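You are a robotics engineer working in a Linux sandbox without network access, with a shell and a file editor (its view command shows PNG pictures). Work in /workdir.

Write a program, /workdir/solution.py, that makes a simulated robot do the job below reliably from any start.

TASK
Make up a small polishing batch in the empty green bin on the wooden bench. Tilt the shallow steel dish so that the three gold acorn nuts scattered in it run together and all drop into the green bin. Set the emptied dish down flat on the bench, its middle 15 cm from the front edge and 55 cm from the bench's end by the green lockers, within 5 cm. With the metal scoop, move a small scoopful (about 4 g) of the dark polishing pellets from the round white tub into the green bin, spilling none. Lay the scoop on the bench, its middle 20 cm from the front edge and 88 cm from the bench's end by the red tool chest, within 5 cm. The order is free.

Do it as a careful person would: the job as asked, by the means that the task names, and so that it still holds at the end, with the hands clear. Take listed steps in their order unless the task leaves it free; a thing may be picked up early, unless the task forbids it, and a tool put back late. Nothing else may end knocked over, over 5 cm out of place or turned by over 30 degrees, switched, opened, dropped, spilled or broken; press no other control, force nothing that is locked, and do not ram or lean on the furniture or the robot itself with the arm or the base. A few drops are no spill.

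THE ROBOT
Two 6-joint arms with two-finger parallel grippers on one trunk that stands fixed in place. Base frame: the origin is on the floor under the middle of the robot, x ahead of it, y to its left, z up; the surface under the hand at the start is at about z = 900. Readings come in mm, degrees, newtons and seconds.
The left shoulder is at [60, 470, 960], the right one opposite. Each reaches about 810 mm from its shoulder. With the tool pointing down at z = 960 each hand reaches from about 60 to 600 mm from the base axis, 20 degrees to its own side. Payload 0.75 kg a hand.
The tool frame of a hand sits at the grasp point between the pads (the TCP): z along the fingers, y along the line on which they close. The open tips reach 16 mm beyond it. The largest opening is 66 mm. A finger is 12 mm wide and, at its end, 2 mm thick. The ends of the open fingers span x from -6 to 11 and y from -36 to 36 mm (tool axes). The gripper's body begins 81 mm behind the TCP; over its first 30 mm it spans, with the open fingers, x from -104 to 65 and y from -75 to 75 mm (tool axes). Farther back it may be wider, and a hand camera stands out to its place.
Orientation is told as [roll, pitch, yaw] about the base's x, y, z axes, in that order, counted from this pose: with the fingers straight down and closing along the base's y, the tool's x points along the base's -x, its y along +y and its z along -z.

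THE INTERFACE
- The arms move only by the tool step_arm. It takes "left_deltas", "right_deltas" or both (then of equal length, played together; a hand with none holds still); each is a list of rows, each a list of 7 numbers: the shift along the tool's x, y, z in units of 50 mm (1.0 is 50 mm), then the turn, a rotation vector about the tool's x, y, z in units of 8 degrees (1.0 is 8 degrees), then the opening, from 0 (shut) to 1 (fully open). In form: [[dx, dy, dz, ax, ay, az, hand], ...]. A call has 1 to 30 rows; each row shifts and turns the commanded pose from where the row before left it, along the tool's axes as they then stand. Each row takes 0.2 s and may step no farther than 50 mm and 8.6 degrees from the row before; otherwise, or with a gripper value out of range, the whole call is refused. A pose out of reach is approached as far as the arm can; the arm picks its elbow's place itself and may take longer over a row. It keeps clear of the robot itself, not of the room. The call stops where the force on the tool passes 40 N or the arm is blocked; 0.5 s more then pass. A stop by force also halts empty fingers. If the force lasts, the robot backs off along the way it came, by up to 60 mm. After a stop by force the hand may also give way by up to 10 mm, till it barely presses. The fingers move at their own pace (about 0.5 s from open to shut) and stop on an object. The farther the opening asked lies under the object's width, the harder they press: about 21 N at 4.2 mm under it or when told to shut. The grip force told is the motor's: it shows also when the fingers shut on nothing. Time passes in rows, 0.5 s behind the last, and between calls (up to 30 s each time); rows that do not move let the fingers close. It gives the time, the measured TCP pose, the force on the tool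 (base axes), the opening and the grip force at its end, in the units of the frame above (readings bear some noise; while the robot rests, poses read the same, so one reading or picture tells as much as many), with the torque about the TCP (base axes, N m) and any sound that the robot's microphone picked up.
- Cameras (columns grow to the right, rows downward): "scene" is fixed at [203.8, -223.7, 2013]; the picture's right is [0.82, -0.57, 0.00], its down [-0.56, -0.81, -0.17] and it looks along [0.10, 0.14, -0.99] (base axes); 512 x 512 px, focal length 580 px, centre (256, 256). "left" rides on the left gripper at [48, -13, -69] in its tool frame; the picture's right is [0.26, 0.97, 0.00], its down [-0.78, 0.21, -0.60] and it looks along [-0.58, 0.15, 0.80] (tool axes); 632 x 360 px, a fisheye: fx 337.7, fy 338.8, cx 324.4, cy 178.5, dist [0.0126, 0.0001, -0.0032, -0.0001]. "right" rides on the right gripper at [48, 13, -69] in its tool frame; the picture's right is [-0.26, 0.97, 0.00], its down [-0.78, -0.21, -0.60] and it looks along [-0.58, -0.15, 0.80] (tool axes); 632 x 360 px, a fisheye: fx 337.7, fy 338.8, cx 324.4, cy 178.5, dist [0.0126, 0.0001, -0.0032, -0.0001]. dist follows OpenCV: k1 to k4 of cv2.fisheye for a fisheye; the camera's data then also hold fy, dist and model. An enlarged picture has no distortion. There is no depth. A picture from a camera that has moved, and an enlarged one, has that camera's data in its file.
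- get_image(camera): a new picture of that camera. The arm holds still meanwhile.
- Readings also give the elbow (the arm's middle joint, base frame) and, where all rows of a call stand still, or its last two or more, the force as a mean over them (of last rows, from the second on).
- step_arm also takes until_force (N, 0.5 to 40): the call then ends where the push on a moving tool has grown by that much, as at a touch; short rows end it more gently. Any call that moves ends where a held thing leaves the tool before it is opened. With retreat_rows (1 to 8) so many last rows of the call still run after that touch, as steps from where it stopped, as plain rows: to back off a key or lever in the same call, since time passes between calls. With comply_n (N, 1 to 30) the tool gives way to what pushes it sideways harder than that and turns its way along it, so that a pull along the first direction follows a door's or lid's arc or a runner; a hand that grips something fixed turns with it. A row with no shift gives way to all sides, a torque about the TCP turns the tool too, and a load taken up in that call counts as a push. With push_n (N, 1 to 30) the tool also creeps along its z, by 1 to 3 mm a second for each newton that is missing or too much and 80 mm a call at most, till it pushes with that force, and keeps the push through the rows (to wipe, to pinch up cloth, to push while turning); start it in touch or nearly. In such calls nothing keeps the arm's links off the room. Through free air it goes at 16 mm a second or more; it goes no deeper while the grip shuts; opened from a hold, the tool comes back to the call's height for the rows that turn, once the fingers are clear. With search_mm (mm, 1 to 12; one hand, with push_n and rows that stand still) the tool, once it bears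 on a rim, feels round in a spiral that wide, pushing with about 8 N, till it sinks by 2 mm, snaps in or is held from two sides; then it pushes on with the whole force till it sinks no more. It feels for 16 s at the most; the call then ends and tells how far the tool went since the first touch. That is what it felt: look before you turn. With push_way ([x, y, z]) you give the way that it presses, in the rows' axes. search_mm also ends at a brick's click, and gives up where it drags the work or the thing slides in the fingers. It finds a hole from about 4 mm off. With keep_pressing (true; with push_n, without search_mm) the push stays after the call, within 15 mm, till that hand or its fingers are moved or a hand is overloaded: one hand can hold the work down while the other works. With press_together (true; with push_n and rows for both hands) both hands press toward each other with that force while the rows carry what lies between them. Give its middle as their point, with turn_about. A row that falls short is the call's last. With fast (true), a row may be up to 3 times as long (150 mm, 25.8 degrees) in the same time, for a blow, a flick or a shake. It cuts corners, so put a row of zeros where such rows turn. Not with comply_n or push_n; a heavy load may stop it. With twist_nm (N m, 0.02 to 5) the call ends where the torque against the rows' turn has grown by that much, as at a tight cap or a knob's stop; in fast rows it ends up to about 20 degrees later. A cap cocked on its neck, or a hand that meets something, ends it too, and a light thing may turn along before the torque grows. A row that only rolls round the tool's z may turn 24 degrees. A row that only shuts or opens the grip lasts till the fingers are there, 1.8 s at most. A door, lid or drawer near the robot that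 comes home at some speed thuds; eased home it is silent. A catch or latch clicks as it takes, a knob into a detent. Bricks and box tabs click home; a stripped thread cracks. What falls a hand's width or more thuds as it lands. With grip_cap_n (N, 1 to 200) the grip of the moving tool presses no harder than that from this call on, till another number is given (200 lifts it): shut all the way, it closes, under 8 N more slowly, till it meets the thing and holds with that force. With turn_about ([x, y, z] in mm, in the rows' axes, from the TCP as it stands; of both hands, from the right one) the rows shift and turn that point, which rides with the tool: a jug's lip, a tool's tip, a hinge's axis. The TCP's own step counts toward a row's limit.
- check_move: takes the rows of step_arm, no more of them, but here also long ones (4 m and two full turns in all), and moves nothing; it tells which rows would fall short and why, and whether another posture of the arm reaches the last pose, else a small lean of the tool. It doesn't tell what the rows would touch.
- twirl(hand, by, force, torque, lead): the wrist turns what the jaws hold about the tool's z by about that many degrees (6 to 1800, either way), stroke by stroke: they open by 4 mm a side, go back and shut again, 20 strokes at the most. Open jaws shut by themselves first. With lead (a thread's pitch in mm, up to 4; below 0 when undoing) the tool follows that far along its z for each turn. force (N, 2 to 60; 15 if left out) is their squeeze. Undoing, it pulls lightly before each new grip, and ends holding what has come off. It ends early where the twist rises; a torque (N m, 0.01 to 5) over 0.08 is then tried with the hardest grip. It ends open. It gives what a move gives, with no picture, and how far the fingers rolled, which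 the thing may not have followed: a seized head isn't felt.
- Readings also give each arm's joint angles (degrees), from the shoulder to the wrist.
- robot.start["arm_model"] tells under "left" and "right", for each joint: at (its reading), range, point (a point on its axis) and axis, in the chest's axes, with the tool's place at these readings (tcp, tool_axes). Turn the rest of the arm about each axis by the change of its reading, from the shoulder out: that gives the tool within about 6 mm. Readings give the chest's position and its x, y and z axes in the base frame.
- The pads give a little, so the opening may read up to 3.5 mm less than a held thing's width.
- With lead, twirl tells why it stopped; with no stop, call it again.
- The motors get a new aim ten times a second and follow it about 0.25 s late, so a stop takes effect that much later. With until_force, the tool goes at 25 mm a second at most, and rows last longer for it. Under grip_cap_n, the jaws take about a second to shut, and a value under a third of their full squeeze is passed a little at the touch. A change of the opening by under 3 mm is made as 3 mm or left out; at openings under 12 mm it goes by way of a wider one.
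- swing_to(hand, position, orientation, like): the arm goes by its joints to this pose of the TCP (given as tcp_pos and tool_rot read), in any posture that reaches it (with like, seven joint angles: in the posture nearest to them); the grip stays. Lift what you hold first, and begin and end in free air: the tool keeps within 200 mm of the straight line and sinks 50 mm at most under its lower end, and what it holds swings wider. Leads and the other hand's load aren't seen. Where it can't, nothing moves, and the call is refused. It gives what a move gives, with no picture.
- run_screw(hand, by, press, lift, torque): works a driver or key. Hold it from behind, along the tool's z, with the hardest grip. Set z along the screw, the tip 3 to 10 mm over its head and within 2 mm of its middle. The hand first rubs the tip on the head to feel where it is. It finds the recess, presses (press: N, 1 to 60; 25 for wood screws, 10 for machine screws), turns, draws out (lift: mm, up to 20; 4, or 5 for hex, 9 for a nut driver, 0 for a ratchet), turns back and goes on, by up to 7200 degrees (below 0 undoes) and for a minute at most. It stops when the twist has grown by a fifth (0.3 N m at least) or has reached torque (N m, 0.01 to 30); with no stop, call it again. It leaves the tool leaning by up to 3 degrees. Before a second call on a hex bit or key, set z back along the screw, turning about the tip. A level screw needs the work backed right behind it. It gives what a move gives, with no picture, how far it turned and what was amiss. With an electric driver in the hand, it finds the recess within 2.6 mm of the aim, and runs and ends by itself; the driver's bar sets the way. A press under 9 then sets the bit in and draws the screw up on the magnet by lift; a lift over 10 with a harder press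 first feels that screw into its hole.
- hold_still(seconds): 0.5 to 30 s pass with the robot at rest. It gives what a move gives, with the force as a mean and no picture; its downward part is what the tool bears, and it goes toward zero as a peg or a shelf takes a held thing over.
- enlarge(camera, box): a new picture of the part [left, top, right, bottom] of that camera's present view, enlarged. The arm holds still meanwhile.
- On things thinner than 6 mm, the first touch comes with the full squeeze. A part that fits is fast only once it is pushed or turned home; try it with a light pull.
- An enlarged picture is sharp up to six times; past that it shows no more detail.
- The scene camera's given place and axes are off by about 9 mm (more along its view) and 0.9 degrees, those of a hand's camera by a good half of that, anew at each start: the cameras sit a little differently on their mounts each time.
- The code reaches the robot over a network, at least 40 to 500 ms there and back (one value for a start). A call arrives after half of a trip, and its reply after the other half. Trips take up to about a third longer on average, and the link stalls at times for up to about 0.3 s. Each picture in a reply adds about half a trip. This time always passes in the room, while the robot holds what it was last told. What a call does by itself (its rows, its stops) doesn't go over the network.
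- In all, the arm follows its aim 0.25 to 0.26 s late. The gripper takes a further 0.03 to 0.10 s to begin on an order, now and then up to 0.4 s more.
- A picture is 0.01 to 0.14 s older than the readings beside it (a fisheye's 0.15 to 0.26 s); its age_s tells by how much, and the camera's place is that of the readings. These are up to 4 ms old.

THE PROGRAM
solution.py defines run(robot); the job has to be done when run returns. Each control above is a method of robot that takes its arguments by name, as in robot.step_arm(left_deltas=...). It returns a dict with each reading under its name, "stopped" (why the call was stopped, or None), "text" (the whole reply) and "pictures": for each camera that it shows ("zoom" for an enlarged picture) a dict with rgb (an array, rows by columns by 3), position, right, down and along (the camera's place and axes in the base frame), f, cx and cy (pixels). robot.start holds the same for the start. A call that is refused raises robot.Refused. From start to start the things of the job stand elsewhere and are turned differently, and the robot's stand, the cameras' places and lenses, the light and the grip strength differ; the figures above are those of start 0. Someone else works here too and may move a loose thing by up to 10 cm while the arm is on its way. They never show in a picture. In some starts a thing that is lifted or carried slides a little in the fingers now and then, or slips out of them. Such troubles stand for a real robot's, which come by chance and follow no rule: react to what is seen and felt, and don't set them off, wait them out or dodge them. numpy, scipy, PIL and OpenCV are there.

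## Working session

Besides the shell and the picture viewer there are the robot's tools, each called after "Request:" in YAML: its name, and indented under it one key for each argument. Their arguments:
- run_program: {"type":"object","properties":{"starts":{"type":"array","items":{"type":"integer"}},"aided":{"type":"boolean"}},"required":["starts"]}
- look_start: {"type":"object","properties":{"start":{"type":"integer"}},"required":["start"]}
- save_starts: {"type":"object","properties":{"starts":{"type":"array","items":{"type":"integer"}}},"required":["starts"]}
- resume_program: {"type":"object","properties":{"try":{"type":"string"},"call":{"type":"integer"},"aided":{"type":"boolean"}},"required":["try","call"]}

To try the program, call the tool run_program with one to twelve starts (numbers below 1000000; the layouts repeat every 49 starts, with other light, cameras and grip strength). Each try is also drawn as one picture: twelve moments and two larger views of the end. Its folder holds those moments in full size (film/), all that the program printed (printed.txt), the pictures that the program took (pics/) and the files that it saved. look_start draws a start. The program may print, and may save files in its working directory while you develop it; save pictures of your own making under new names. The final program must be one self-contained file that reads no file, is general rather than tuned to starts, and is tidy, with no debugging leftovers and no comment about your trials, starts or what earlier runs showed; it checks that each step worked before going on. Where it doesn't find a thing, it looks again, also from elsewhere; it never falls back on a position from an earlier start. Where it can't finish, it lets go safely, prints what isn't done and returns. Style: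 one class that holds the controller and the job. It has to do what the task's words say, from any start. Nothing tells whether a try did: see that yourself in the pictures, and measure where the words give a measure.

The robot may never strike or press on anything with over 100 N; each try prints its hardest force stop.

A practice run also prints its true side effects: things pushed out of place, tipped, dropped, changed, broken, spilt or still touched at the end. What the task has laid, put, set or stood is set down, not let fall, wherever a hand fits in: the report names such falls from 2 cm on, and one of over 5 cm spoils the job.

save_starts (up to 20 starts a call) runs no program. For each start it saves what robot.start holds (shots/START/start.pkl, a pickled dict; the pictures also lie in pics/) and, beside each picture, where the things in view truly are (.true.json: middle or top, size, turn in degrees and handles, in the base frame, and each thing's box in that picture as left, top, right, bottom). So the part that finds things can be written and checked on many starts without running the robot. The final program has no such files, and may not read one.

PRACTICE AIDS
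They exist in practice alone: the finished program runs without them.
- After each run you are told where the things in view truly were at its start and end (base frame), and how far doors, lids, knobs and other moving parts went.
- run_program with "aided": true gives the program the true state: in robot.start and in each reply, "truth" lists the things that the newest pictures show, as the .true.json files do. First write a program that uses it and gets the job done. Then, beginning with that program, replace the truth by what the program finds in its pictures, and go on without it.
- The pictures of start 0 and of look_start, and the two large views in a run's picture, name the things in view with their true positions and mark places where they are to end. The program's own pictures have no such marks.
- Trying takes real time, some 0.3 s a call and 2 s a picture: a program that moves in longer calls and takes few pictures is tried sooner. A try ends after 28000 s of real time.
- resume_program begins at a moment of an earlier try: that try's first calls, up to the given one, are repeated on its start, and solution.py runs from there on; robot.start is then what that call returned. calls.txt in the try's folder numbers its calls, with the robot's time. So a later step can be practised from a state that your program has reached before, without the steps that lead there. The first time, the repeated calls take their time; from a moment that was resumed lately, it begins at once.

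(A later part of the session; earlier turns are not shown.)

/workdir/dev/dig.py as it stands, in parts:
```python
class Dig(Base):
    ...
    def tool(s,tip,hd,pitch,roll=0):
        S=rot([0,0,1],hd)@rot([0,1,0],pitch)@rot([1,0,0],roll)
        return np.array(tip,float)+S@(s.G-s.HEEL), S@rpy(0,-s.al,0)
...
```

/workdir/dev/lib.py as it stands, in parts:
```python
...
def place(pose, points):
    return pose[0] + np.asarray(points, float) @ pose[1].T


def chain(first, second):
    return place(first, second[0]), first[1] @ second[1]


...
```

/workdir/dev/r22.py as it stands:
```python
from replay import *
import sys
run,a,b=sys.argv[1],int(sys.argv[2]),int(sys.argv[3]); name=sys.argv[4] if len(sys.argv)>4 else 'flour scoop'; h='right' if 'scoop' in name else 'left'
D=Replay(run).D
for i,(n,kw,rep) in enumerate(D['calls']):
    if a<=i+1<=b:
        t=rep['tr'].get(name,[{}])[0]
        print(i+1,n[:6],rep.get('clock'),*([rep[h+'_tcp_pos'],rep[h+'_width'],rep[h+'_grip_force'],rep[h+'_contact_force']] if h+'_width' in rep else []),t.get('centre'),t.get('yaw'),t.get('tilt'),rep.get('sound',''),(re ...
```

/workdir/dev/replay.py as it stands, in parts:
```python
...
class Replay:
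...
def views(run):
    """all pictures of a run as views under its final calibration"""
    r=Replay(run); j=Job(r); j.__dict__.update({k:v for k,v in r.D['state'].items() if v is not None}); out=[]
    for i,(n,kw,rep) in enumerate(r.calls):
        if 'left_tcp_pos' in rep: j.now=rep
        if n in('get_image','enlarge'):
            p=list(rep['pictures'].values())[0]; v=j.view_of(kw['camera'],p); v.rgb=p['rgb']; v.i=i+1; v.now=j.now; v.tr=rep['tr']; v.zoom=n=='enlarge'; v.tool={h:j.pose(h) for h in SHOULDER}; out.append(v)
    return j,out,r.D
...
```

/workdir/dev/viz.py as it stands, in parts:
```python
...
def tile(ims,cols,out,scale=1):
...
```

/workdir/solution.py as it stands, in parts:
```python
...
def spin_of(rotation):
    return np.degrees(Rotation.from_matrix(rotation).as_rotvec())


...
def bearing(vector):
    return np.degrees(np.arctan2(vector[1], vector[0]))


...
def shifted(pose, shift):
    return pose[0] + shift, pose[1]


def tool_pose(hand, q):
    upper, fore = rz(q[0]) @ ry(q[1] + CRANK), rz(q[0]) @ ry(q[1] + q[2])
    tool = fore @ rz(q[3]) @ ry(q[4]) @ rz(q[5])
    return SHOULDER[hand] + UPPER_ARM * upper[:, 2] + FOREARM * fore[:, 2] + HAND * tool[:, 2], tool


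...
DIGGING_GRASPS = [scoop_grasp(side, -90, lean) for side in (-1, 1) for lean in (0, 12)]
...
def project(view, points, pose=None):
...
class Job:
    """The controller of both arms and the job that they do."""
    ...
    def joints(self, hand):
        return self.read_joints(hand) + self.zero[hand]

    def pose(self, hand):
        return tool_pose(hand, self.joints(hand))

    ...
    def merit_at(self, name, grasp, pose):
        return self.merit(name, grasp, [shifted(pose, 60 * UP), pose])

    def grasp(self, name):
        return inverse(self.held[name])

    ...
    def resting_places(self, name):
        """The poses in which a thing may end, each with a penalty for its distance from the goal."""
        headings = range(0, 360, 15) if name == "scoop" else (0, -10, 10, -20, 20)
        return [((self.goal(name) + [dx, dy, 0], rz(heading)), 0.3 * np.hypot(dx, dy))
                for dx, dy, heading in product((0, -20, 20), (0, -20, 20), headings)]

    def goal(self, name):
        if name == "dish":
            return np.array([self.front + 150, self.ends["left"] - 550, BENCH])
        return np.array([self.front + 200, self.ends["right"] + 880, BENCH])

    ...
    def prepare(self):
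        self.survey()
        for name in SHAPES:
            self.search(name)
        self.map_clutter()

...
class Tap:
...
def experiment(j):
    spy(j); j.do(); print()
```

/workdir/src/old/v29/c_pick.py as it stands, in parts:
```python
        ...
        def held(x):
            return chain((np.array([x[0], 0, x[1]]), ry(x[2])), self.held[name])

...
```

View /workdir/dev/m.png

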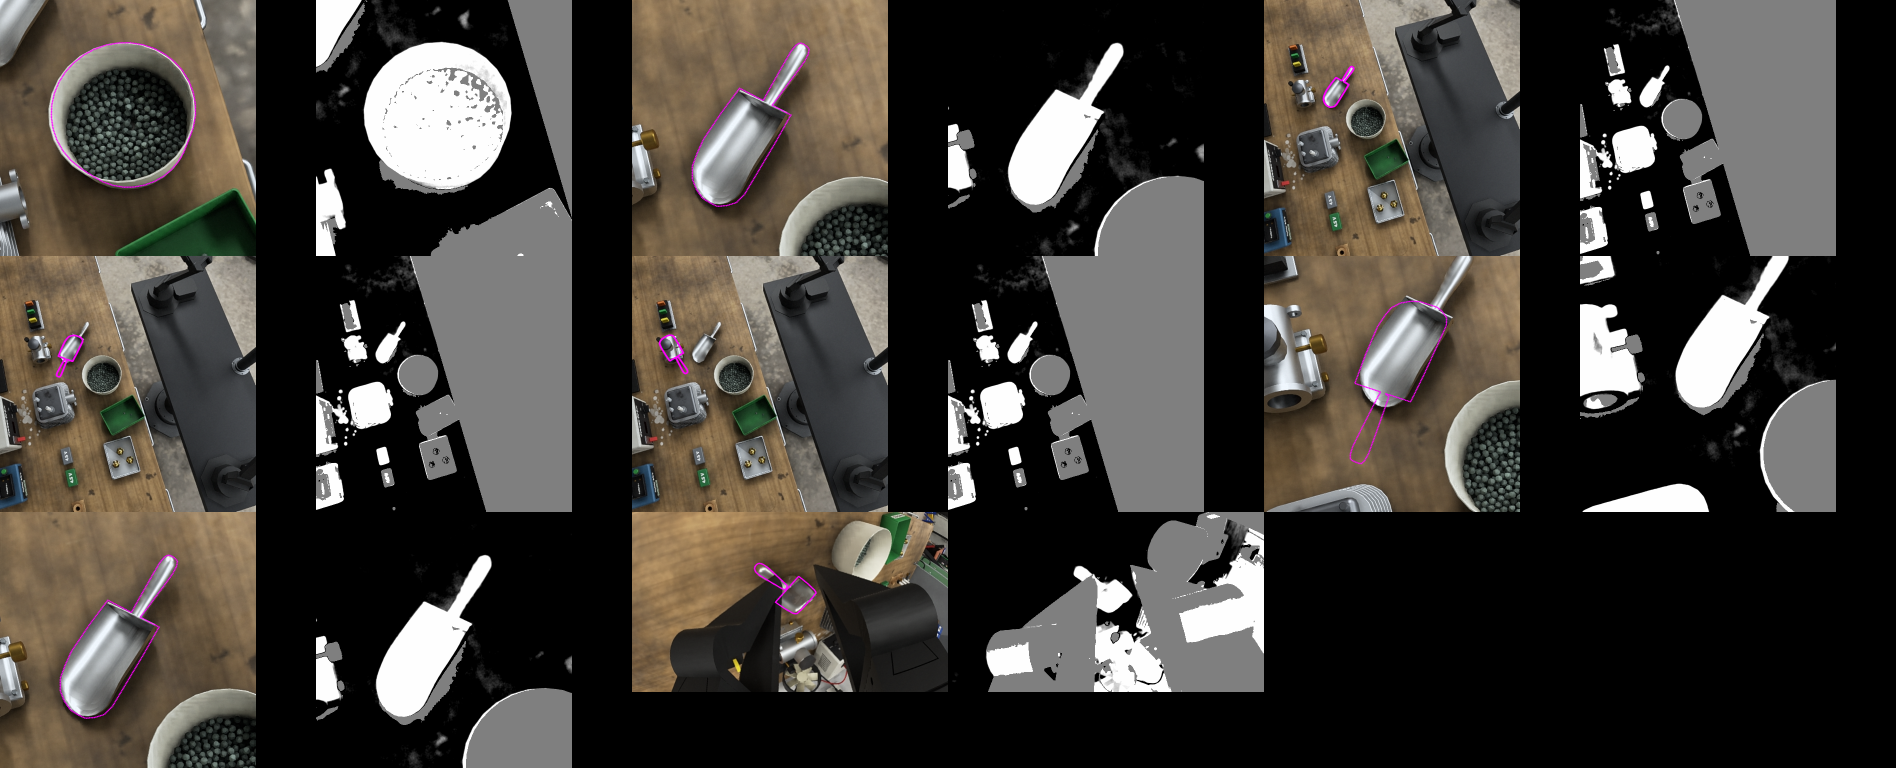

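```bash
cd /workdir/dev; cat > q4.py <<'E'
import sys,types,pickle,numpy as np,cv2
from replay import Replay,tile,drawn
ims=[]
for run in sys.argv[1:]:
    M=types.ModuleType('m'); exec(open(f'/workdir/runs/{run}/solution.py').read(),M.__dict__)
    r=Replay(run); j=M.Job(M.Tap(r)); j.prepare()
    v,room=j.clutter; im=v.rgb.copy(); im[room==0]=im[room==0]//2+np.uint8([127,0,127])
    for n in('scoop','dish'): cv2.circle(im,tuple(M.project(v,j.goal(n)).astype(int)),5,(0,255,255),1)
    ims.append(im)
tile(ims,4,'m.png',.95)
E
rm -f m.png; python3 q4.py 030_start2 030_start6 030_start16 030_start21 030_start33 030_start34 030_start39 030_start48
```

```text
(no output)
```

View /workdir/dev/m.png

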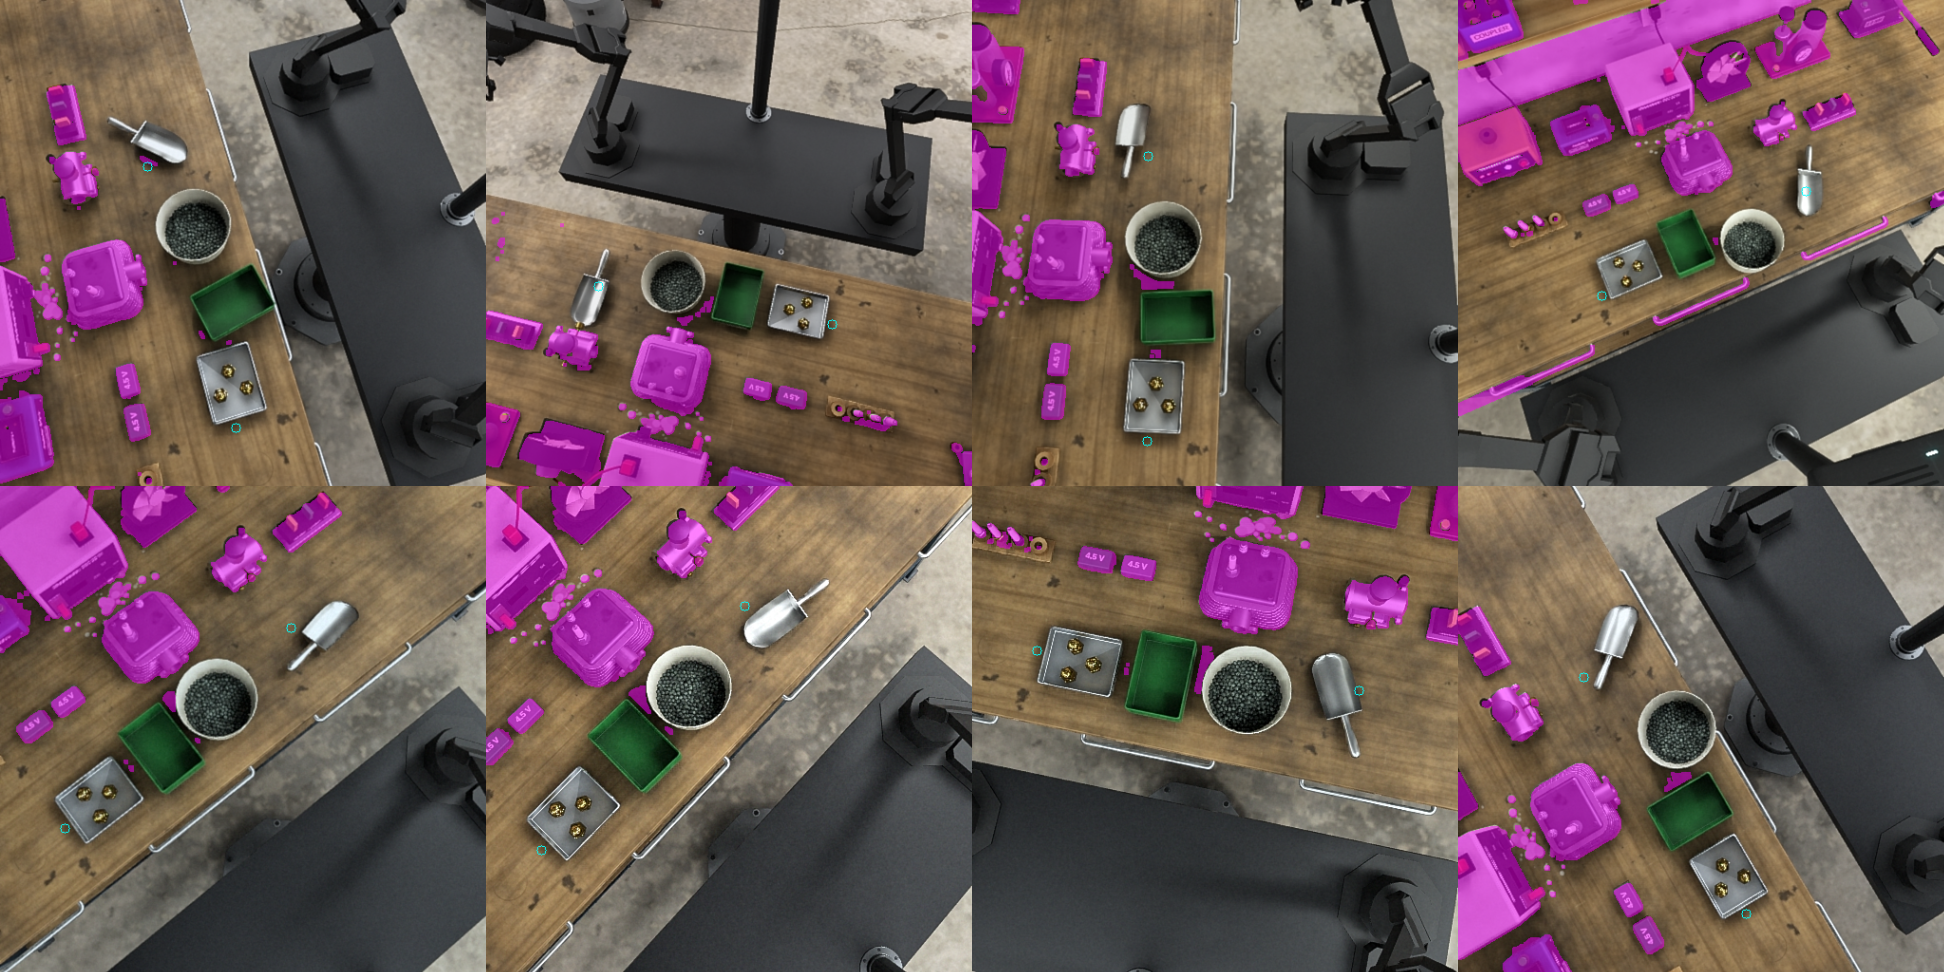

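```bash
cd /workdir/dev; cat ../runs/030_start6/printed.txt; python3 r22.py 030_start6 112 136 | cut -c1-220;  python3 r22.py 030_start6 210 240 | cut -c1-220
```

```text
pel 0; push 18 #87 pel 6; push 2 STOP 128 row 11 (right hand): the arm was blocked; the commanded pos
Interrupted: the scoop was stopped on its way
#138 pel 6; push 5 #187 pel 6; push 8 STOP 224 row 8 (right hand): the force on the tool passed its limit 
Interrupted: the scoop was stopped on its way
STOP 230 row 21 (right hand): the arm was blocked; the commanded pos
#235 pel 8; dish nuts 3; #277 dish nuts 0; bin nuts 3; #318 
112 step_a 191.2 [518.6, -66.8, 1133.1] 1.8 28.3 [-10.9, -12.5, -4.8] [519.0, -88.0, 1112.0] 11.0 55  
113 get_im None [519.0, -88.0, 1112.0] 11.0 55  
114 get_im None [519.0, -88.0, 1112.0] 11.0 55  
115 step_a 193.4 [482.9, -76.0, 1093.8] 1.8 27.8 [11.7, 14.2, -1.5] [491.0, -94.0, 1071.0] 8.0 78  
116 step_a 194.6 [480.3, -77.8, 1082.5] 1.8 28.3 [1.1, 4.4, 4.4] [488.0, -96.0, 1059.0] 9.0 78  
117 step_a 199.4 [551.0, -64.1, 1031.8] 1.8 28.1 [-19.2, -18.5, -8.0] [547.0, -85.0, 1011.0] 10.0 45  
118 step_a 204.0 [537.4, -66.2, 1110.4] 1.8 27.4 [-20.0, -20.3, -14.1] [534.0, -88.0, 1090.0] 10.0 45  
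119 step_a 208.4 [492.6, 119.5, 1127.6] 1.8 27.7 [-4.4, -11.1, -1.6] [506.0, 104.0, 1108.0] 30.0 70  
120 get_im None [506.0, 104.0, 1108.0] 30.0 70  
121 get_im None [506.0, 104.0, 1108.0] 30.0 70  
122 step_a 213.1 [427.0, 77.7, 1080.7] 1.8 28.5 [3.0, 4.6, 4.3] [451.0, 68.0, 1063.0] -150.0 108  
123 step_a 215.5 [491.7, 109.9, 1146.7] 1.8 28.1 [-3.3, -7.5, 0.3] [505.0, 94.0, 1127.0] 29.0 70  
124 step_a 222.3 [552.7, -307.4, 1041.3] 2.0 28.0 [27.7, 12.7, 20.0] [571.0, -282.0, 1029.0] -174.0 6  
125 step_a 223.3 [555.3, -312.0, 1033.2] 2.0 28.7 [28.0, 12.2, 18.7] [575.0, -287.0, 1021.0] -176.0 7  
126 step_a 225.0 [555.3, -312.1, 1033.0] 2.0 28.2 [26.7, 11.5, 19.0] [575.0, -287.0, 1020.0] -176.0 7  
127 get_im None [575.0, -287.0, 1020.0] -176.0 7  
128 step_a 228.6 [555.2, -311.9, 1032.3] 1.8 28.1 [5.8, 2.3, 4.2] [575.0, -287.0, 1019.0] -177.0 7  stopped in row 11 (right hand): the arm was blocked; the commanded pos
129 step_a 229.5 [555.1, -311.8, 1032.1] 1.8 28.1 [5.9, 2.8, 3.9] [575.0, -287.0, 1019.0] -177.0 7  
130 step_a 230.3 [555.1, -311.7, 1032.1] 1.8 27.8 [6.8, 1.5, 4.5] [575.0, -287.0, 1019.0] -177.0 7  
131 get_im None [575.0, -287.0, 1019.0] -177.0 7  
132 step_a 231.3 [555.1, -311.7, 1032.0] 1.8 28.1 [3.8, 1.5, 2.3] [575.0, -287.0, 1019.0] -177.0 7  
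133 step_a 232.1 [555.1, -311.6, 1031.9] 1.8 28.3 [0.1, 0.3, -0.5] [575.0, -287.0, 1019.0] -177.0 7  
134 step_a 233.3 [555.1, -311.7, 1030.9] 22.8 0.1 [-12.5, -4.1, -6.8] [595.0, -275.0, 921.0] -132.0 20  
135 step_a 235.6 [528.8, -321.6, 1079.2] 22.8 0.0 [11.7, 2.2, 0.5] [595.0, -275.0, 921.0] -132.0 21  
136 step_a 236.7 [528.6, -321.5, 1079.5] 22.8 0.0 [7.9, 1.8, -2.5] [595.0, -275.0, 921.0] -132.0 21  
210 step_a 378.4 [504.4, -329.3, 945.3] 1.8 28.1 [-15.3, -5.4, -4.2] [525.0, -304.0, 936.0] -178.0 16  
211 step_a 380.2 [505.4, -325.5, 1024.9] 1.8 28.1 [-5.4, -3.3, -10.8] [525.0, -300.0, 1015.0] -178.0 16  
212 step_a 386.4 [518.5, -67.8, 1144.7] 1.8 27.8 [-8.0, -9.7, -2.8] [520.0, -89.0, 1123.0] 10.0 57  
213 get_im None [520.0, -89.0, 1123.0] 10.0 57  
214 get_im None [520.0, -89.0, 1123.0] 10.0 57  
215 step_a 388.5 [479.0, -76.5, 1085.5] 1.8 28.1 [12.0, 16.5, -1.4] [487.0, -96.0, 1062.0] 13.0 77  
216 step_a 389.7 [480.3, -78.5, 1085.3] 1.8 27.8 [1.8, 1.9, 5.3] [489.0, -98.0, 1062.0] 7.0 78  
217 step_a 394.8 [541.4, -63.5, 1031.6] 1.8 28.0 [-17.4, -17.9, -7.3] [538.0, -86.0, 1010.0] 10.0 46  
218 step_a 399.4 [535.3, -65.9, 1112.1] 1.8 27.6 [-20.9, -21.2, -14.6] [533.0, -89.0, 1091.0] 10.0 45  
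219 step_a 403.8 [491.4, 120.2, 1128.6] 1.8 28.4 [-1.8, -6.4, 0.7] [505.0, 104.0, 1109.0] 30.0 70  
220 get_im None [505.0, 104.0, 1109.0] 30.0 70  
221 get_im None [505.0, 104.0, 1109.0] 30.0 70  
222 step_a 408.6 [461.9, 133.1, 1115.3] 1.8 28.3 [4.7, 8.5, 7.5] [477.0, 116.0, 1097.0] -119.0 91  
223 step_a 409.9 [456.3, 135.0, 1109.5] 1.8 28.3 [4.7, 6.8, 6.7] [472.0, 118.0, 1092.0] -152.0 96  
224 step_a 412.4 [586.9, 75.2, 1065.2] 1.8 27.6 [-6.9, -5.7, -2.7] [596.0, 63.0, 1040.0] -45.0 78  stopped in row 8 (right hand): the force on the tool passed its limit 
225 step_a 413.8 [598.4, 37.9, 1115.9] 1.8 27.8 [6.6, 7.5, 0.4] [605.0, 30.0, 1088.0] -60.0 76  
226 step_a 414.6 [603.3, 37.1, 1106.9] 1.8 28.3 [-6.6, -3.7, -12.5] [610.0, 29.0, 1079.0] -61.0 75  
227 step_a 421.2 [556.9, -306.3, 1007.9] 2.4 27.9 [22.8, 11.3, 8.2] [574.0, -280.0, 994.0] -172.0 9  
228 get_im None [574.0, -280.0, 994.0] -172.0 9  
229 step_a 423.9 [559.9, -315.7, 1007.5] 2.8 28.2 [28.8, 13.2, 17.2] [578.0, -289.0, 995.0] -175.0 12  
230 step_a 429.1 [559.7, -314.0, 1007.0] 2.6 27.4 [9.5, 4.8, 4.5] [578.0, -288.0, 995.0] -176.0 12  stopped in row 21 (right hand): the arm was blocked; the commanded pos
231 step_a 430.7 [559.1, -312.9, 1006.9] 23.6 0.0 [8.6, 3.0, 4.2] [572.0, -278.0, 921.0] -149.0 0  
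232 step_a 433.0 [533.5, -322.7, 1063.2] 23.6 0.0 [14.4, 4.5, 2.8] [572.0, -278.0, 921.0] -149.0 0  
233 step_a 434.2 [533.0, -323.0, 1064.0] 23.6 0.1 [8.9, 3.1, -0.2] [572.0, -278.0, 921.0] -149.0 0  
234 step_a 440.8 [167.4, -630.7, 1224.8] 23.6 0.0 [5.3, -4.7, 12.0] [572.0, -278.0, 921.0] -149.0 0  
235 step_a 442.4 [167.4, -630.7, 1224.7] 23.6 0.1 [4.1, -4.5, 9.7] [572.0, -278.0, 921.0] -149.0 0  
236 enlarg None [572.0, -278.0, 921.0] -149.0 0  
237 step_a 447.5 [167.2, -630.5, 1224.3] 23.6 0.1 [4.8, -3.3, 6.1] [572.0, -278.0, 921.0] -149.0 0  
238 enlarg None [572.0, -278.0, 921.0] -149.0 0  
239 step_a 452.9 [167.1, -630.6, 1224.2] 23.6 0.1 [2.9, -2.6, 5.3] [572.0, -278.0, 921.0] -149.0 0  
240 enlarg None [572.0, -278.0, 921.0] -149.0 0  
```

```bash
cd /workdir/dev; cat > q5.py <<'E'
import sys,types,pickle,numpy as np,cv2
from replay import Replay,tile,drawn
run='030_start6'
M=types.ModuleType('m'); exec(open(f'/workdir/runs/{run}/solution.py').read(),M.__dict__)
r=Replay(run); j=M.Job(M.Tap(r)); j.marks=[]
f=j.bring
def bring(name,pose):
    print(r.i,'bring',pose[0],round(M.bearing(pose[1][:,0])), 'merit',j.merit_at(name,j.grasp(name),M.shifted(pose,-100*M.UP)),'held',j.held[name][0],M.spin_of(j.held[name][1]))
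    if r.i==123:
        for p,pen in j.resting_places(name):
            a,b=[j.merit_at(name,g,p) for g in (j.grasp(name),M.DIGGING_GRASPS[0])]
            if min(a,b)>-30: print('  ',p[0],round(M.bearing(p[1][:,0])),round(a),round(b),round(pen))
    f(name,pose)
j.bring=bring
class Done(BaseException): pass
old=r.__class__.__getattr__
def ga(s,n):
    if s.i>232: raise Done
    return old(s,n)
r.__class__.__getattr__=ga
try: M.experiment(j)
except Done: pass
ims=[list(r.calls[i-1][2]['pictures'].values())[0]['rgb'] for i in (120,121,127,131,220,221,228,236)]
tile(ims,4,'m.png',.75)
E
rm -f m.png; python3 q5.py | cut -c1-200
```

```text
pel 0; push 18 64 bring [ 537.1  -76.2 1104.3] -160 merit -128.3411404396595 held [21.  22.  30.6] [127.3 127.3   0. ]
76 bring [ 531. -315. 1000.] 0 merit 35.56112669788995 held [21.  22.  30.6] [127.3 127.3   0. ]
#87 pel 6; push 2 111 bring [ 539.9  -86.7 1104.3] -170 merit -128.3411404396595 held [23.9 22.  28.7] [-124.4 -124.4    6.1]
123 bring [ 531. -315. 1000.] 0 merit 35.56112669788995 held [23.9 22.  28.7] [-124.4 -124.4    6.1]
   [ 531. -315.  900.] 0 36 36 0
   [ 531. -315.  900.] 15 38 38 0
   [ 531. -315.  900.] 30 39 37 0
   [ 531. -315.  900.] 45 40 36 0
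   [ 531. -315.  900.] 60 41 34 0
   [ 531. -315.  900.] 75 35 14 0
   [ 531. -315.  900.] 90 30 4 0
   [ 531. -315.  900.] 105 4 -16 0
   [ 531. -315.  900.] 120 4 -16 0
   [ 531. -315.  900.] 135 17 -1 0
   [ 531. -315.  900.] 150 35 28 0
   [ 531. -315.  900.] 165 34 28 0
   [ 531. -315.  900.] 180 33 29 0
   [ 531. -315.  900.] -165 31 30 0
   [ 531. -315.  900.] -150 30 31 0
   [ 531. -315.  900.] -135 29 33 0
   [ 531. -315.  900.] -120 29 34 0
   [ 531. -315.  900.] -105 25 27 0
   [ 531. -315.  900.] -90 10 12 0
   [ 531. -315.  900.] -45 14 16 0
   [ 531. -315.  900.] -30 29 20 0
   [ 531. -315.  900.] -15 34 39 0
   [ 531. -335.  900.] 0 37 39 6
   [ 531. -335.  900.] 15 39 38 6
   [ 531. -335.  900.] 30 40 37 6
   [ 531. -335.  900.] 45 41 36 6
   [ 531. -335.  900.] 60 42 35 6
   [ 531. -335.  900.] 75 41 21 6
   [ 531. -335.  900.] 90 25 -1 6
   [ 531. -335.  900.] 105 28 11 6
   [ 531. -335.  900.] 120 4 -1 6
   [ 531. -335.  900.] 135 21 4 6
   [ 531. -335.  900.] 150 36 30 6
   [ 531. -335.  900.] 165 35 30 6
   [ 531. -335.  900.] 180 34 30 6
   [ 531. -335.  900.] -165 32 31 6
   [ 531. -335.  900.] -150 31 33 6
   [ 531. -335.  900.] -135 30 34 6
   [ 531. -335.  900.] -120 30 35 6
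   [ 531. -335.  900.] -105 23 25 6
   [ 531. -335.  900.] -90 8 9 6
   [ 531. -335.  900.] -60 1 2 6
   [ 531. -335.  900.] -45 16 18 6
   [ 531. -335.  900.] -30 9 4 6
   [ 531. -335.  900.] -15 35 39 6
   [ 531. -295.  900.] 0 35 36 6
   [ 531. -295.  900.] 15 37 37 6
   [ 531. -295.  900.] 30 38 36 6
   [ 531. -295.  900.] 45 39 35 6
   [ 531. -295.  900.] 60 40 34 6
   [ 531. -295.  900.] 75 33 11 6
   [ 531. -295.  900.] 90 26 1 6
   [ 531. -295.  900.] 105 14 -9 6
   [ 531. -295.  900.] 120 6 -16 6
   [ 531. -295.  900.] 135 17 -1 6
   [ 531. -295.  900.] 150 33 23 6
   [ 531. -295.  900.] 165 32 24 6
   [ 531. -295.  900.] 180 32 26 6
   [ 531. -295.  900.] -165 30 28 6
   [ 531. -295.  900.] -150 29 30 6
   [ 531. -295.  900.] -135 28 31 6
   [ 531. -295.  900.] -120 27 33 6
   [ 531. -295.  900.] -105 27 29 6
   [ 531. -295.  900.] -90 12 14 6
   [ 531. -295.  900.] -45 12 13 6
   [ 531. -295.  900.] -30 27 22 6
   [ 531. -295.  900.] -15 33 31 6
   [ 511. -315.  900.] 0 38 40 6
   [ 511. -315.  900.] 15 40 40 6
   [ 511. -315.  900.] 30 41 39 6
   [ 511. -315.  900.] 45 43 38 6
   [ 511. -315.  900.] 60 43 37 6
   [ 511. -315.  900.] 75 44 36 6
   [ 511. -315.  900.] 90 43 35 6
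   [ 511. -315.  900.] 105 42 27 6
   [ 511. -315.  900.] 120 41 29 6
   [ 511. -315.  900.] 135 40 33 6
   [ 511. -315.  900.] 150 39 32 6
   [ 511. -315.  900.] 165 38 32 6
   [ 511. -315.  900.] 180 36 33 6
   [ 511. -315.  900.] -165 35 34 6
   [ 511. -315.  900.] -150 34 35 6
   [ 511. -315.  900.] -135 33 36 6
   [ 511. -315.  900.] -120 32 37 6
   [ 511. -315.  900.] -105 26 28 6
   [ 511. -315.  900.] -90 11 12 6
   [ 511. -315.  900.] -45 13 15 6
   [ 511. -315.  900.] -30 28 20 6
   [ 511. -315.  900.] -15 14 17 6
   [ 511. -335.  900.] 0 39 26 8
   [ 511. -335.  900.] 15 37 37 8
   [ 511. -335.  900.] 30 42 40 8
   [ 511. -335.  900.] 45 40 39 8
   [ 511. -335.  900.] 60 40 38 8
   [ 511. -335.  900.] 75 45 37 8
   [ 511. -335.  900.] 90 44 36 8
   [ 511. -335.  900.] 105 43 35 8
   [ 511. -335.  900.] 120 42 34 8
   [ 511. -335.  900.] 135 41 34 8
   [ 511. -335.  900.] 150 40 33 8
   [ 511. -335.  900.] 165 39 33 8
   [ 511. -335.  900.] 180 37 34 8
   [ 511. -335.  900.] -165 36 35 8
   [ 511. -335.  900.] -150 34 36 8
   [ 511. -335.  900.] -135 33 37 8
   [ 511. -335.  900.] -120 33 38 8
   [ 511. -335.  900.] -105 23 25 8
   [ 511. -335.  900.] -90 9 10 8
   [ 511. -335.  900.] -60 1 1 8
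   [ 511. -335.  900.] -45 15 9 8
   [ 511. -335.  900.] -30 -1 -6 8
   [ 511. -335.  900.] -15 26 20 8
   [ 511. -295.  900.] 0 37 40 8
   [ 511. -295.  900.] 15 39 39 8
   [ 511. -295.  900.] 30 40 38 8
   [ 511. -295.  900.] 45 42 38 8
   [ 511. -295.  900.] 60 42 36 8
   [ 511. -295.  900.] 75 30 30 8
   [ 511. -295.  900.] 90 14 14 8
   [ 511. -295.  900.] 105 13 13 8
   [ 511. -295.  900.] 120 24 24 8
   [ 511. -295.  900.] 135 38 31 8
   [ 511. -295.  900.] 150 37 31 8
   [ 511. -295.  900.] 165 37 31 8
   [ 511. -295.  900.] 180 35 31 8
   [ 511. -295.  900.] -165 34 32 8
   [ 511. -295.  900.] -150 33 33 8
   [ 511. -295.  900.] -135 32 34 8
   [ 511. -295.  900.] -120 31 36 8
   [ 511. -295.  900.] -105 28 30 8
   [ 511. -295.  900.] -90 13 15 8
   [ 511. -295.  900.] -45 11 12 8
   [ 511. -295.  900.] -30 26 28 8
   [ 511. -295.  900.] -15 35 20 8
   [ 551. -315.  900.] 0 0 0 6
   [ 551. -315.  900.] 15 0 0 6
   [ 551. -315.  900.] 30 15 15 6
   [ 551. -315.  900.] 45 38 33 6
   [ 551. -315.  900.] 60 26 4 6
   [ 551. -315.  900.] 75 -4 -9 6
   [ 551. -315.  900.] 90 -9 -16 6
   [ 551. -315.  900.] 105 -16 -16 6
   [ 551. -315.  900.] 120 -16 -16 6
   [ 551. -315.  900.] 135 -16 -16 6
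   [ 551. -315.  900.] 150 12 -1 6
   [ 551. -315.  900.] 165 5 5 6
   [ 551. -315.  900.] 180 0 0 6
   [ 551. -315.  900.] -165 0 0 6
   [ 551. -315.  900.] -150 23 25 6
   [ 551. -315.  900.] -135 25 29 6
   [ 551. -315.  900.] -120 25 31 6
   [ 551. -315.  900.] -105 24 26 6
   [ 551. -315.  900.] -90 10 11 6
   [ 551. -315.  900.] -45 15 16 6
   [ 551. -315.  900.] -30 20 20 6
   [ 551. -315.  900.] -15 5 5 6
   [ 551. -335.  900.] 0 0 0 8
   [ 551. -335.  900.] 15 0 0 8
   [ 551. -335.  900.] 30 15 15 8
   [ 551. -335.  900.] 45 38 33 8
   [ 551. -335.  900.] 60 20 -4 8
   [ 551. -335.  900.] 75 17 9 8
   [ 551. -335.  900.] 90 -16 -16 8
   [ 551. -335.  900.] 105 -6 -16 8
   [ 551. -335.  900.] 120 -16 -16 8
   [ 551. -335.  900.] 135 -16 -16 8
   [ 551. -335.  900.] 150 9 -6 8
   [ 551. -335.  900.] 165 7 7 8
   [ 551. -335.  900.] 180 0 0 8
   [ 551. -335.  900.] -165 5 5 8
   [ 551. -335.  900.] -150 20 20 8
   [ 551. -335.  900.] -135 26 30 8
   [ 551. -335.  900.] -120 26 32 8
   [ 551. -335.  900.] -105 22 24 8
   [ 551. -335.  900.] -90 8 9 8
   [ 551. -335.  900.] -60 2 3 8
   [ 551. -335.  900.] -45 17 19 8
   [ 551. -335.  900.] -30 17 17 8
   [ 551. -335.  900.] -15 10 10 8
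   [ 551. -295.  900.] 0 0 0 8
   [ 551. -295.  900.] 15 0 0 8
   [ 551. -295.  900.] 30 20 20 8
   [ 551. -295.  900.] 45 36 32 8
   [ 551. -295.  900.] 60 28 18 8
   [ 551. -295.  900.] 75 -11 -16 8
   [ 551. -295.  900.] 90 -16 -16 8
   [ 551. -295.  900.] 105 -11 -16 8
   [ 551. -295.  900.] 120 -16 -16 8
   [ 551. -295.  900.] 135 -16 -16 8
   [ 551. -295.  900.] 150 22 6 8
   [ 551. -295.  900.] 165 10 7 8
   [ 551. -295.  900.] 180 0 0 8
   [ 551. -295.  900.] -165 5 5 8
   [ 551. -295.  900.] -150 17 18 8
   [ 551. -295.  900.] -135 18 25 8
   [ 551. -295.  900.] -120 21 29 8
   [ 551. -295.  900.] -105 23 28 8
   [ 551. -295.  900.] -90 12 13 8
   [ 551. -295.  900.] -45 13 14 8
   [ 551. -295.  900.] -30 20 20 8
   [ 551. -295.  900.] -15 0 0 8
STOP 128 row 11 (right hand): the arm was blocked; the commanded pos
Interrupted: the scoop was stopped on its way
128 bring [ 531. -315. 1000.] 0 merit 35.56112669788995 held [22.8 22.  32.5] [-126.4 -126.4    1.9]
#138 pel 6; push 5 164 bring [ 532.5 -128.8 1104.3] 150 merit -128.3411404396595 held [-11.8  22.   38.8] [-121.4 -121.4   11.9]
176 bring [ 531. -315. 1000.] 0 merit 29.62821071884261 held [-11.8  22.   38.8] [-121.4 -121.4   11.9]
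#187 pel 6; push 8 211 bring [ 539.9  -86.8 1104.3] -170 merit -128.3411404396595 held [25.1 22.  30.5] [-124.4 -124.4    6.2]
223 bring [ 531. -315. 1000.] 0 merit 35.56112669788995 held [25.1 22.  30.5] [-124.4 -124.4    6.2]
STOP 224 row 8 (right hand): the force on the tool passed its limit 
Interrupted: the scoop was stopped on its way
224 bring [ 531. -315. 1000.] 0 merit 35.56112669788995 held [25.1 22.  30.5] [-124.4 -124.4    6.2]
STOP 230 row 21 (right hand): the arm was blocked; the commanded pos
```

View /workdir/dev/m.png

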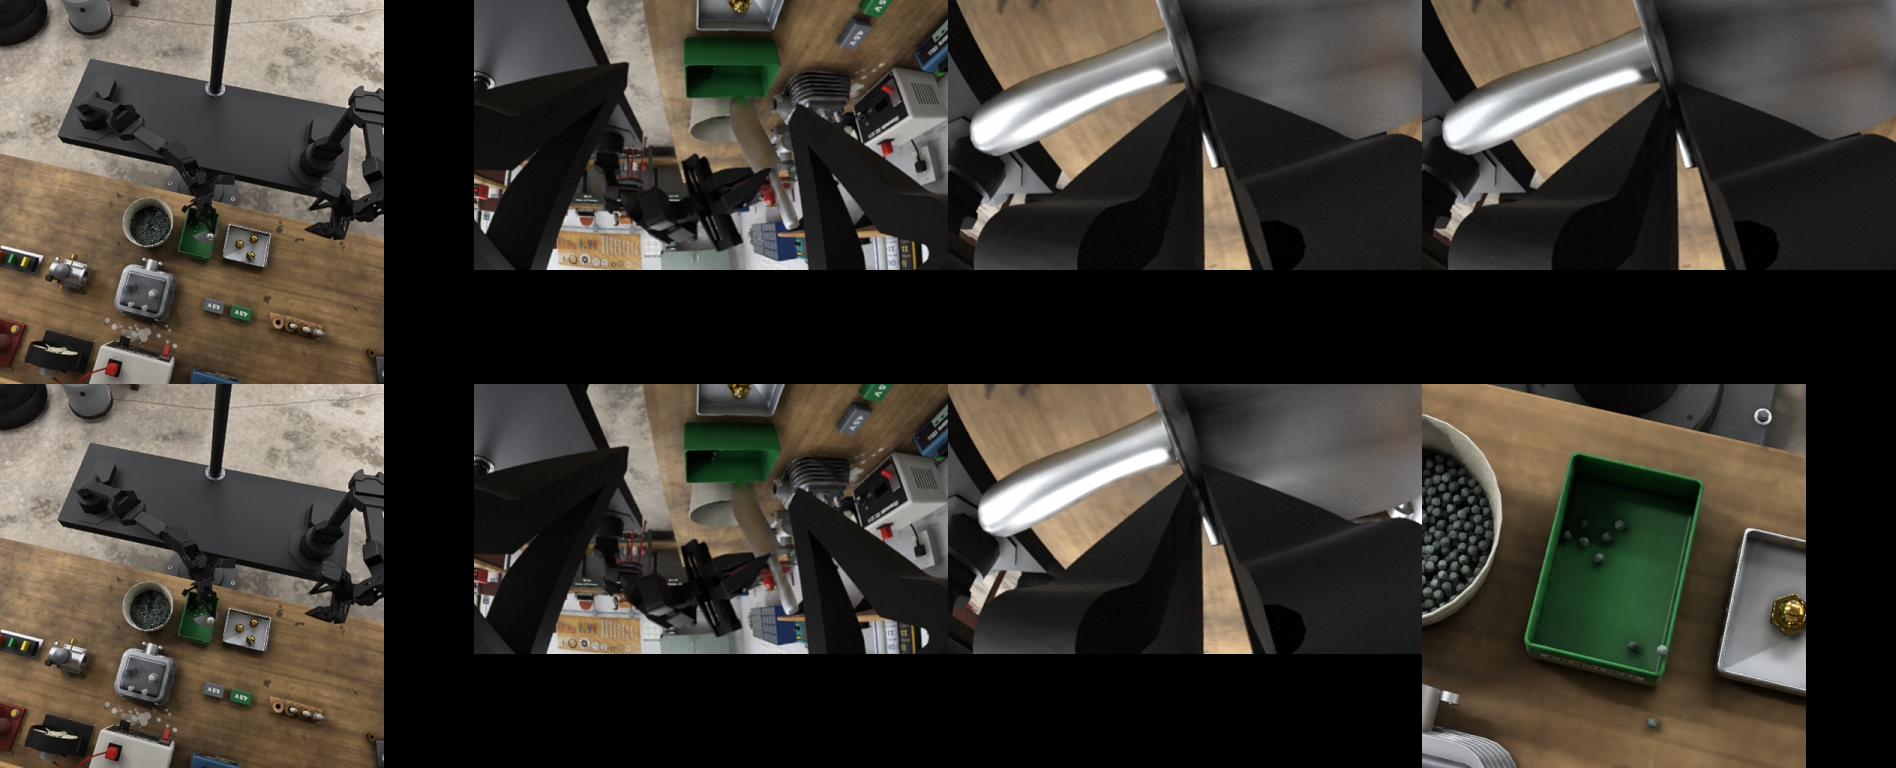

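```bash
cd /workdir/dev; cat > q6.py <<'E'
import sys,types,pickle,numpy as np,cv2
from replay import Replay,tile,drawn
run='030_start6'
M=types.ModuleType('m'); exec(open(f'/workdir/runs/{run}/solution.py').read(),M.__dict__)
r=Replay(run); j=M.Job(M.Tap(r)); j.marks=[]
f=j.play
def play(paths,**k):
    i=r.i; q0=j.joints('right'); ok=f(paths,**k)
    if i+1 in (119,122,123,219,222,223,224):
        print(i+1,'from',q0); 
        for q in paths['right'][::2]+paths['right'][-1:]: print('     ',q, M.tool_pose('right',q)[0])
        print('   got',j.joints('right'),j.now['right_joint angles'],j.now['left_tcp_pos'],j.now['left_elbow'])
    return ok
j.play=play
class Done(BaseException): pass
old=r.__class__.__getattr__
def ga(s,n):
    if s.i>226: raise Done
    return old(s,n)
r.__class__.__getattr__=ga
try: M.experiment(j)
except Done: pass
print(j.zero)
E
python3 q6.py | cut -c1-200; sed -n '220,226p' ../runs/030_start6/calls.txt | cut -c1-400
```

```text
pel 0; push 18 #87 pel 6; push 2 119 from [ 46.3  31.2  45.6 -22.2  63.5 -53.2]
      [ 47.3  31.5  45.5 -23.   62.  -52.9] [ 536.8  -55.2 1115.1]
      [ 49.2  32.4  44.9 -24.6  59.  -52.3] [ 531.4  -33.3 1117.9]
      [ 51.   33.5  43.9 -26.1  56.1 -51.8] [ 526.   -11.5 1120.6]
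      [ 52.6  35.   42.5 -27.7  53.4 -51.5] [ 520.7   10.2 1123.1]
      [ 54.2  36.9  40.4 -29.2  50.9 -51.3] [ 515.5   31.8 1125.5]
      [ 55.6  39.2  37.6 -30.6  48.7 -51.5] [ 510.4   53.4 1127.7]
      [ 57.   42.1  33.7 -31.6  46.8 -52.1] [ 505.4   74.8 1129.8]
      [ 58.2  45.9  28.  -32.   45.6 -53.6] [ 500.5   96.2 1131.8]
      [ 59.3  52.9  16.  -30.6  47.  -57.7] [ 495.8  117.6 1133.7]
      [ 59.3  52.9  16.  -30.6  47.  -57.7] [ 495.8  117.6 1133.7]
   got [ 59.5  52.9  16.3 -30.7  46.9 -57.7] [59.6, 53.9, 0.0, 14.6, -30.2, 48.4, -57.1] [405.9, 379.1, 1163.2] [93.9, 471.0, 1264.1]
122 from [ 59.5  52.9  16.3 -30.7  46.9 -57.7]
      [ 59.7  45.9  32.2 -38.4  38.  -48.7] [ 491.4  117.4 1125.9]
      [ 60.2  40.9  46.2 -54.5  29.4 -31.8] [ 486.4  113.3 1114.2]
      [ 60.6  38.5  55.4 -75.   25.4 -11. ] [ 481.5  109.4 1102.4]
      [ 61.3  36.3  63.1 -97.2  25.8  11. ] [ 472.1  103.9 1099.2]
      [  62.    35.    69.2 -115.    29.4   28.6] [ 462.9   98.6 1095.8]
      [  62.6   34.4   74.1 -127.5   34.8   40.7] [ 453.8   93.3 1092.3]
      [  63.1   34.5   78.  -136.1   41.1   48.8] [ 444.9   88.2 1088.7]
      [  63.6   35.    81.1 -142.2   47.8   54.2] [ 436.2   83.2 1084.9]
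      [  63.9   36.    83.5 -146.7   54.6   58. ] [ 427.7   78.3 1081.1]
      [  63.9   36.    83.5 -146.7   54.6   58. ] [ 427.7   78.3 1081.1]
   got [  63.9   36.2   83.4 -146.9   54.8   57.9] [64.0, 36.5, 0.0, 83.3, -146.7, 55.6, 59.0] [406.0, 379.2, 1163.1] [93.9, 471.0, 1264.1]
123 from [  63.9   36.2   83.4 -146.9   54.8   57.9]
      [  63.5   35.    80.6 -141.3   46.6   53.2] [ 437.8   84.3 1085.1]
      [  62.3   34.7   71.3 -120.8   31.5   34. ] [ 459.2   96.5 1094.1]
      [ 60.6  38.5  55.4 -75.   25.4 -11. ] [ 481.5  109.4 1102.4]
      [ 59.3  53.1  12.  -28.9  50.2 -60.1] [ 492.2  111.5 1150.3]
      [ 59.3  53.1  12.  -28.9  50.2 -60.1] [ 492.2  111.5 1150.3]
   got [ 59.1  51.   16.1 -29.6  48.6 -58.9] [59.3, 52.6, 0.0, 13.2, -28.9, 50.5, -58.6] [406.0, 379.1, 1163.0] [93.9, 471.0, 1264.1]
STOP 128 row 11 (right hand): the arm was blocked; the commanded pos
Interrupted: the scoop was stopped on its way
#138 pel 6; push 5 #187 pel 6; push 8 219 from [ 46.3  30.8  45.7 -21.8  63.7 -53.5]
      [ 47.3  31.2  45.6 -22.6  62.1 -53.2] [ 534.7  -55.  1116.8]
      [ 49.2  32.   45.1 -24.2  59.1 -52.6] [ 529.3  -33.1 1119.5]
      [ 51.   33.2  44.2 -25.8  56.2 -52. ] [ 523.9  -11.3 1122. ]
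      [ 52.7  34.7  42.8 -27.5  53.5 -51.6] [ 518.6   10.3 1124.4]
      [ 54.3  36.5  40.8 -29.1  50.9 -51.4] [ 513.4   31.9 1126.7]
      [ 55.8  38.8  38.1 -30.5  48.6 -51.4] [ 508.3   53.4 1128.8]
      [ 57.1  41.6  34.3 -31.7  46.6 -52. ] [ 503.3   74.9 1130.8]
      [ 58.3  45.3  28.9 -32.3  45.3 -53.3] [ 498.4   96.2 1132.6]
      [ 59.4  51.3  18.9 -31.4  45.9 -56.5] [ 493.7  117.5 1134.3]
      [ 59.4  51.3  18.9 -31.4  45.9 -56.5] [ 493.7  117.5 1134.3]
   got [ 59.7  53.6  14.8 -30.7  47.6 -57.9] [59.8, 54.8, 0.0, 12.6, -30.2, 49.4, -57.4] [405.0, 380.4, 1162.0] [91.9, 471.0, 1263.9]
222 from [ 59.7  53.6  14.8 -30.7  47.6 -57.9]
      [ 59.9  45.8  32.2 -38.7  38.2 -48.4] [ 490.   117.9 1126.7]
      [ 60.4  40.7  46.5 -54.9  29.5 -31.4] [ 484.6  113.5 1114.8]
      [ 60.8  38.2  55.9 -75.4  25.5 -10.5] [ 479.4  109.3 1102.7]
      [ 61.5  36.   63.5 -97.5  26.   11.4] [ 469.9  103.8 1099.4]
      [  62.2   34.7   69.6 -115.2   29.6   28.8] [ 460.7   98.5 1095.8]
      [  62.8   34.2   74.5 -127.6   35.    40.8] [ 451.6   93.2 1092.2]
      [  63.3   34.3   78.4 -136.1   41.4   48.8] [ 442.7   88.1 1088.4]
      [  63.8   34.9   81.5 -142.1   48.1   54.3] [ 434.    83.1 1084.4]
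      [  64.1   35.9   83.8 -146.6   54.9   58.1] [ 425.6   78.2 1080.4]
      [  64.1   35.9   83.8 -146.6   54.9   58.1] [ 425.6   78.2 1080.4]
   got [ 68.8  59.1  21.4 -84.6  51.6  -9.6] [68.9, 69.0, 0.0, 1.7, -77.0, 54.0, -20.7] [405.3, 380.4, 1161.8] [91.9, 471.0, 1263.9]
223 from [ 68.8  59.1  21.4 -84.6  51.6  -9.6]
      [ 67.1  49.8  38.1 -86.3  45.2  -3.3] [ 466.3  127.9 1114.1]
      [ 63.1  40.9  52.2 -81.7  32.1  -4.7] [ 474.8  115.4 1106.5]
      [ 60.1  41.7  41.4 -47.7  32.5 -39. ] [ 486.5  113.3 1128.6]
      [ 59.4  53.   12.  -29.   50.4 -60.1] [ 490.5  112.1 1151.3]
   got [ 69.6  61.7  21.2 -93.8  53.7  -2.2] [69.7, 71.5, 0.0, 1.7, -86.5, 54.4, -13.2] [405.3, 380.4, 1161.8] [92.9, 471.0, 1263.8]
STOP 224 row 8 (right hand): the force on the tool passed its limit 
224 from [ 69.6  61.7  21.2 -93.8  53.7  -2.2]
      [ 85.7  79.3  85.8 -94.6 151.7 111.9] [ 180.  -133.   838.9]
      [ 80.4  67.8  90.1 -85.3 156.1 123.6] [ 196.  -150.1  906.6]
      [ 75.   57.6  94.5 -75.9 160.6 135.2] [ 205.9 -174.3  964.2]
      [ 69.7  49.3  98.8 -66.6 165.  146.8] [ 210.6 -200.  1008.8]
      [ 64.3  43.3 103.1 -57.3 169.4 158.5] [ 213.5 -221.9 1040. ]
      [ 59.   40.  107.5 -48.  173.9 170.1] [ 218.4 -237.3 1058.5]
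      [ 53.6  39.1 111.8 -38.7 178.3 181.7] [ 229.3 -246.4 1065.2]
      [ 48.3  40.5 116.1 -29.4 182.8 193.4] [ 248.  -252.  1060.6]
      [ 42.9  43.4 120.5 -20.1 187.2 205. ] [ 274.2 -259.  1045.7]
      [ 37.6  47.2 124.8 -10.8 191.6 216.7] [ 304.7 -272.2 1022.3]
   got [ 54.6  60.8  21.4 -67.3  38.2  -6.8] [54.8, 70.7, 0.0, 1.9, -57.1, 43.6, -18.8] [405.4, 380.3, 1161.8] [92.9, 471.0, 1263.8]
Interrupted: the scoop was stopped on its way
{'left': array([ 1.3, -0.1, -0. , -2.7,  0.2, -1.6]), 'right': array([-0.1, -0.1, -0. , -0.2, -0.7, -1.2])}
220 403.9 s get_image
221 404.1 s get_image
222 408.6 s step_arm
223 409.9 s step_arm
224 412.4 s step_arm
225 413.8 s step_arm
226 414.6 s step_arm
```

```bash
cd /workdir/dev; cat p7.py; cat > q7.py <<'E'
from replay import *
ims=[]
for run in ('028_start0','028_start6'):
    j,V,D=views(run)
    Z=[v for v in V if v.camera=='left' and v.zoom]
    for v in Z[-8:]:
        pose=chain(v.tool['right'],j.held['scoop']); im=v.rgb.copy()
        P=project(v,place(pose,[[109,-35,0],[109,35,0],[109,35,37],[109,-35,37]]))
        cv2.polylines(im,[np.int32(P)],True,(255,0,255),1); ims.append(im[:,100:530])
    print(run,v.pose[0],j.things['tub'][0],bearing(pose[1][:,0]))
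tile(ims,4,'m.png',1)
E
rm -f m.png; python3 q7.py
```

```text
from off import *
import time,sys
for n in range(int(sys.argv[1]),int(sys.argv[2])):
    j=job(n); t=time.time(); s=j.things['scoop']
    pick=[j.merit_at('scoop',g,s) for g in DIGGING_GRASPS]; g=DIGGING_GRASPS[int(np.argmax(np.minimum(pick,12)))]
    sh=max(j.merit_at('scoop',g,s) for g in SHIFTING_GRASPS)
    w=j.plan_dig(g,18); m=j.merit('scoop',g,w,'tub'); w2=j.plan_tipping(g,'bin'); m2=j.merit('scoop',g,w2,'bin'); w4=j.plan_tipping(g,'tub'); m4=j.merit('scoop',g,w4,'tub')
    hd=lambda p:bearing(p[1][:,1])-90; pit=lambda p:-np.degrees(np.arcsin(p[1][2,0]))
    tr=j.merit('scoop',g,[w[-1],w2[0]],'tub','bin')
    rp=max(j.resting_places('scoop'),key=lambda o:min(j.merit_at('scoop',g,o[0]),25)-o[1]); rm=j.merit_at('scoop',g,rp[0])
    d=j.things['dish']; dg=max(DISH_GRASPS,key=lambda g:min(j.merit_at('dish',g,d),j.plan_pour(g)[0])-.05*abs(g[0][0])); dm=j.merit_at('dish',dg,d); m3,w3=j.plan_pour(dg)
    dp=max(j.resting_places('dish'),key=lambda o:min(j.merit_at('dish',dg,o[0]),25)-o[1])
    print(n,np.round(pick).astype(int),round(sh),'dig',round(m),round(hd(w[0])%360),'dump',round(m2),round(hd(w2[0])%360),round(pit(w2[0])),'back',round(m4),'tr',round(tr),'rest',round(rm),round(rp[1]),'| dish',round(dm),round(j.merit('dish',dg,w3,'bin')),round(bearing(w3[0][1][:,0])-140),round(j.merit_at('dish',dg,dp[0])),round(dp[1]),'%.0f'%(time.time()-t))
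028_start0 [ 153.3  215.6 1280.6] [ 326.7 -129.8  900. ] 149.63986461380026
028_start6 [ 307.   233.7 1278.4] [ 481.2 -104.3  900. ] -159.67493284638616
```

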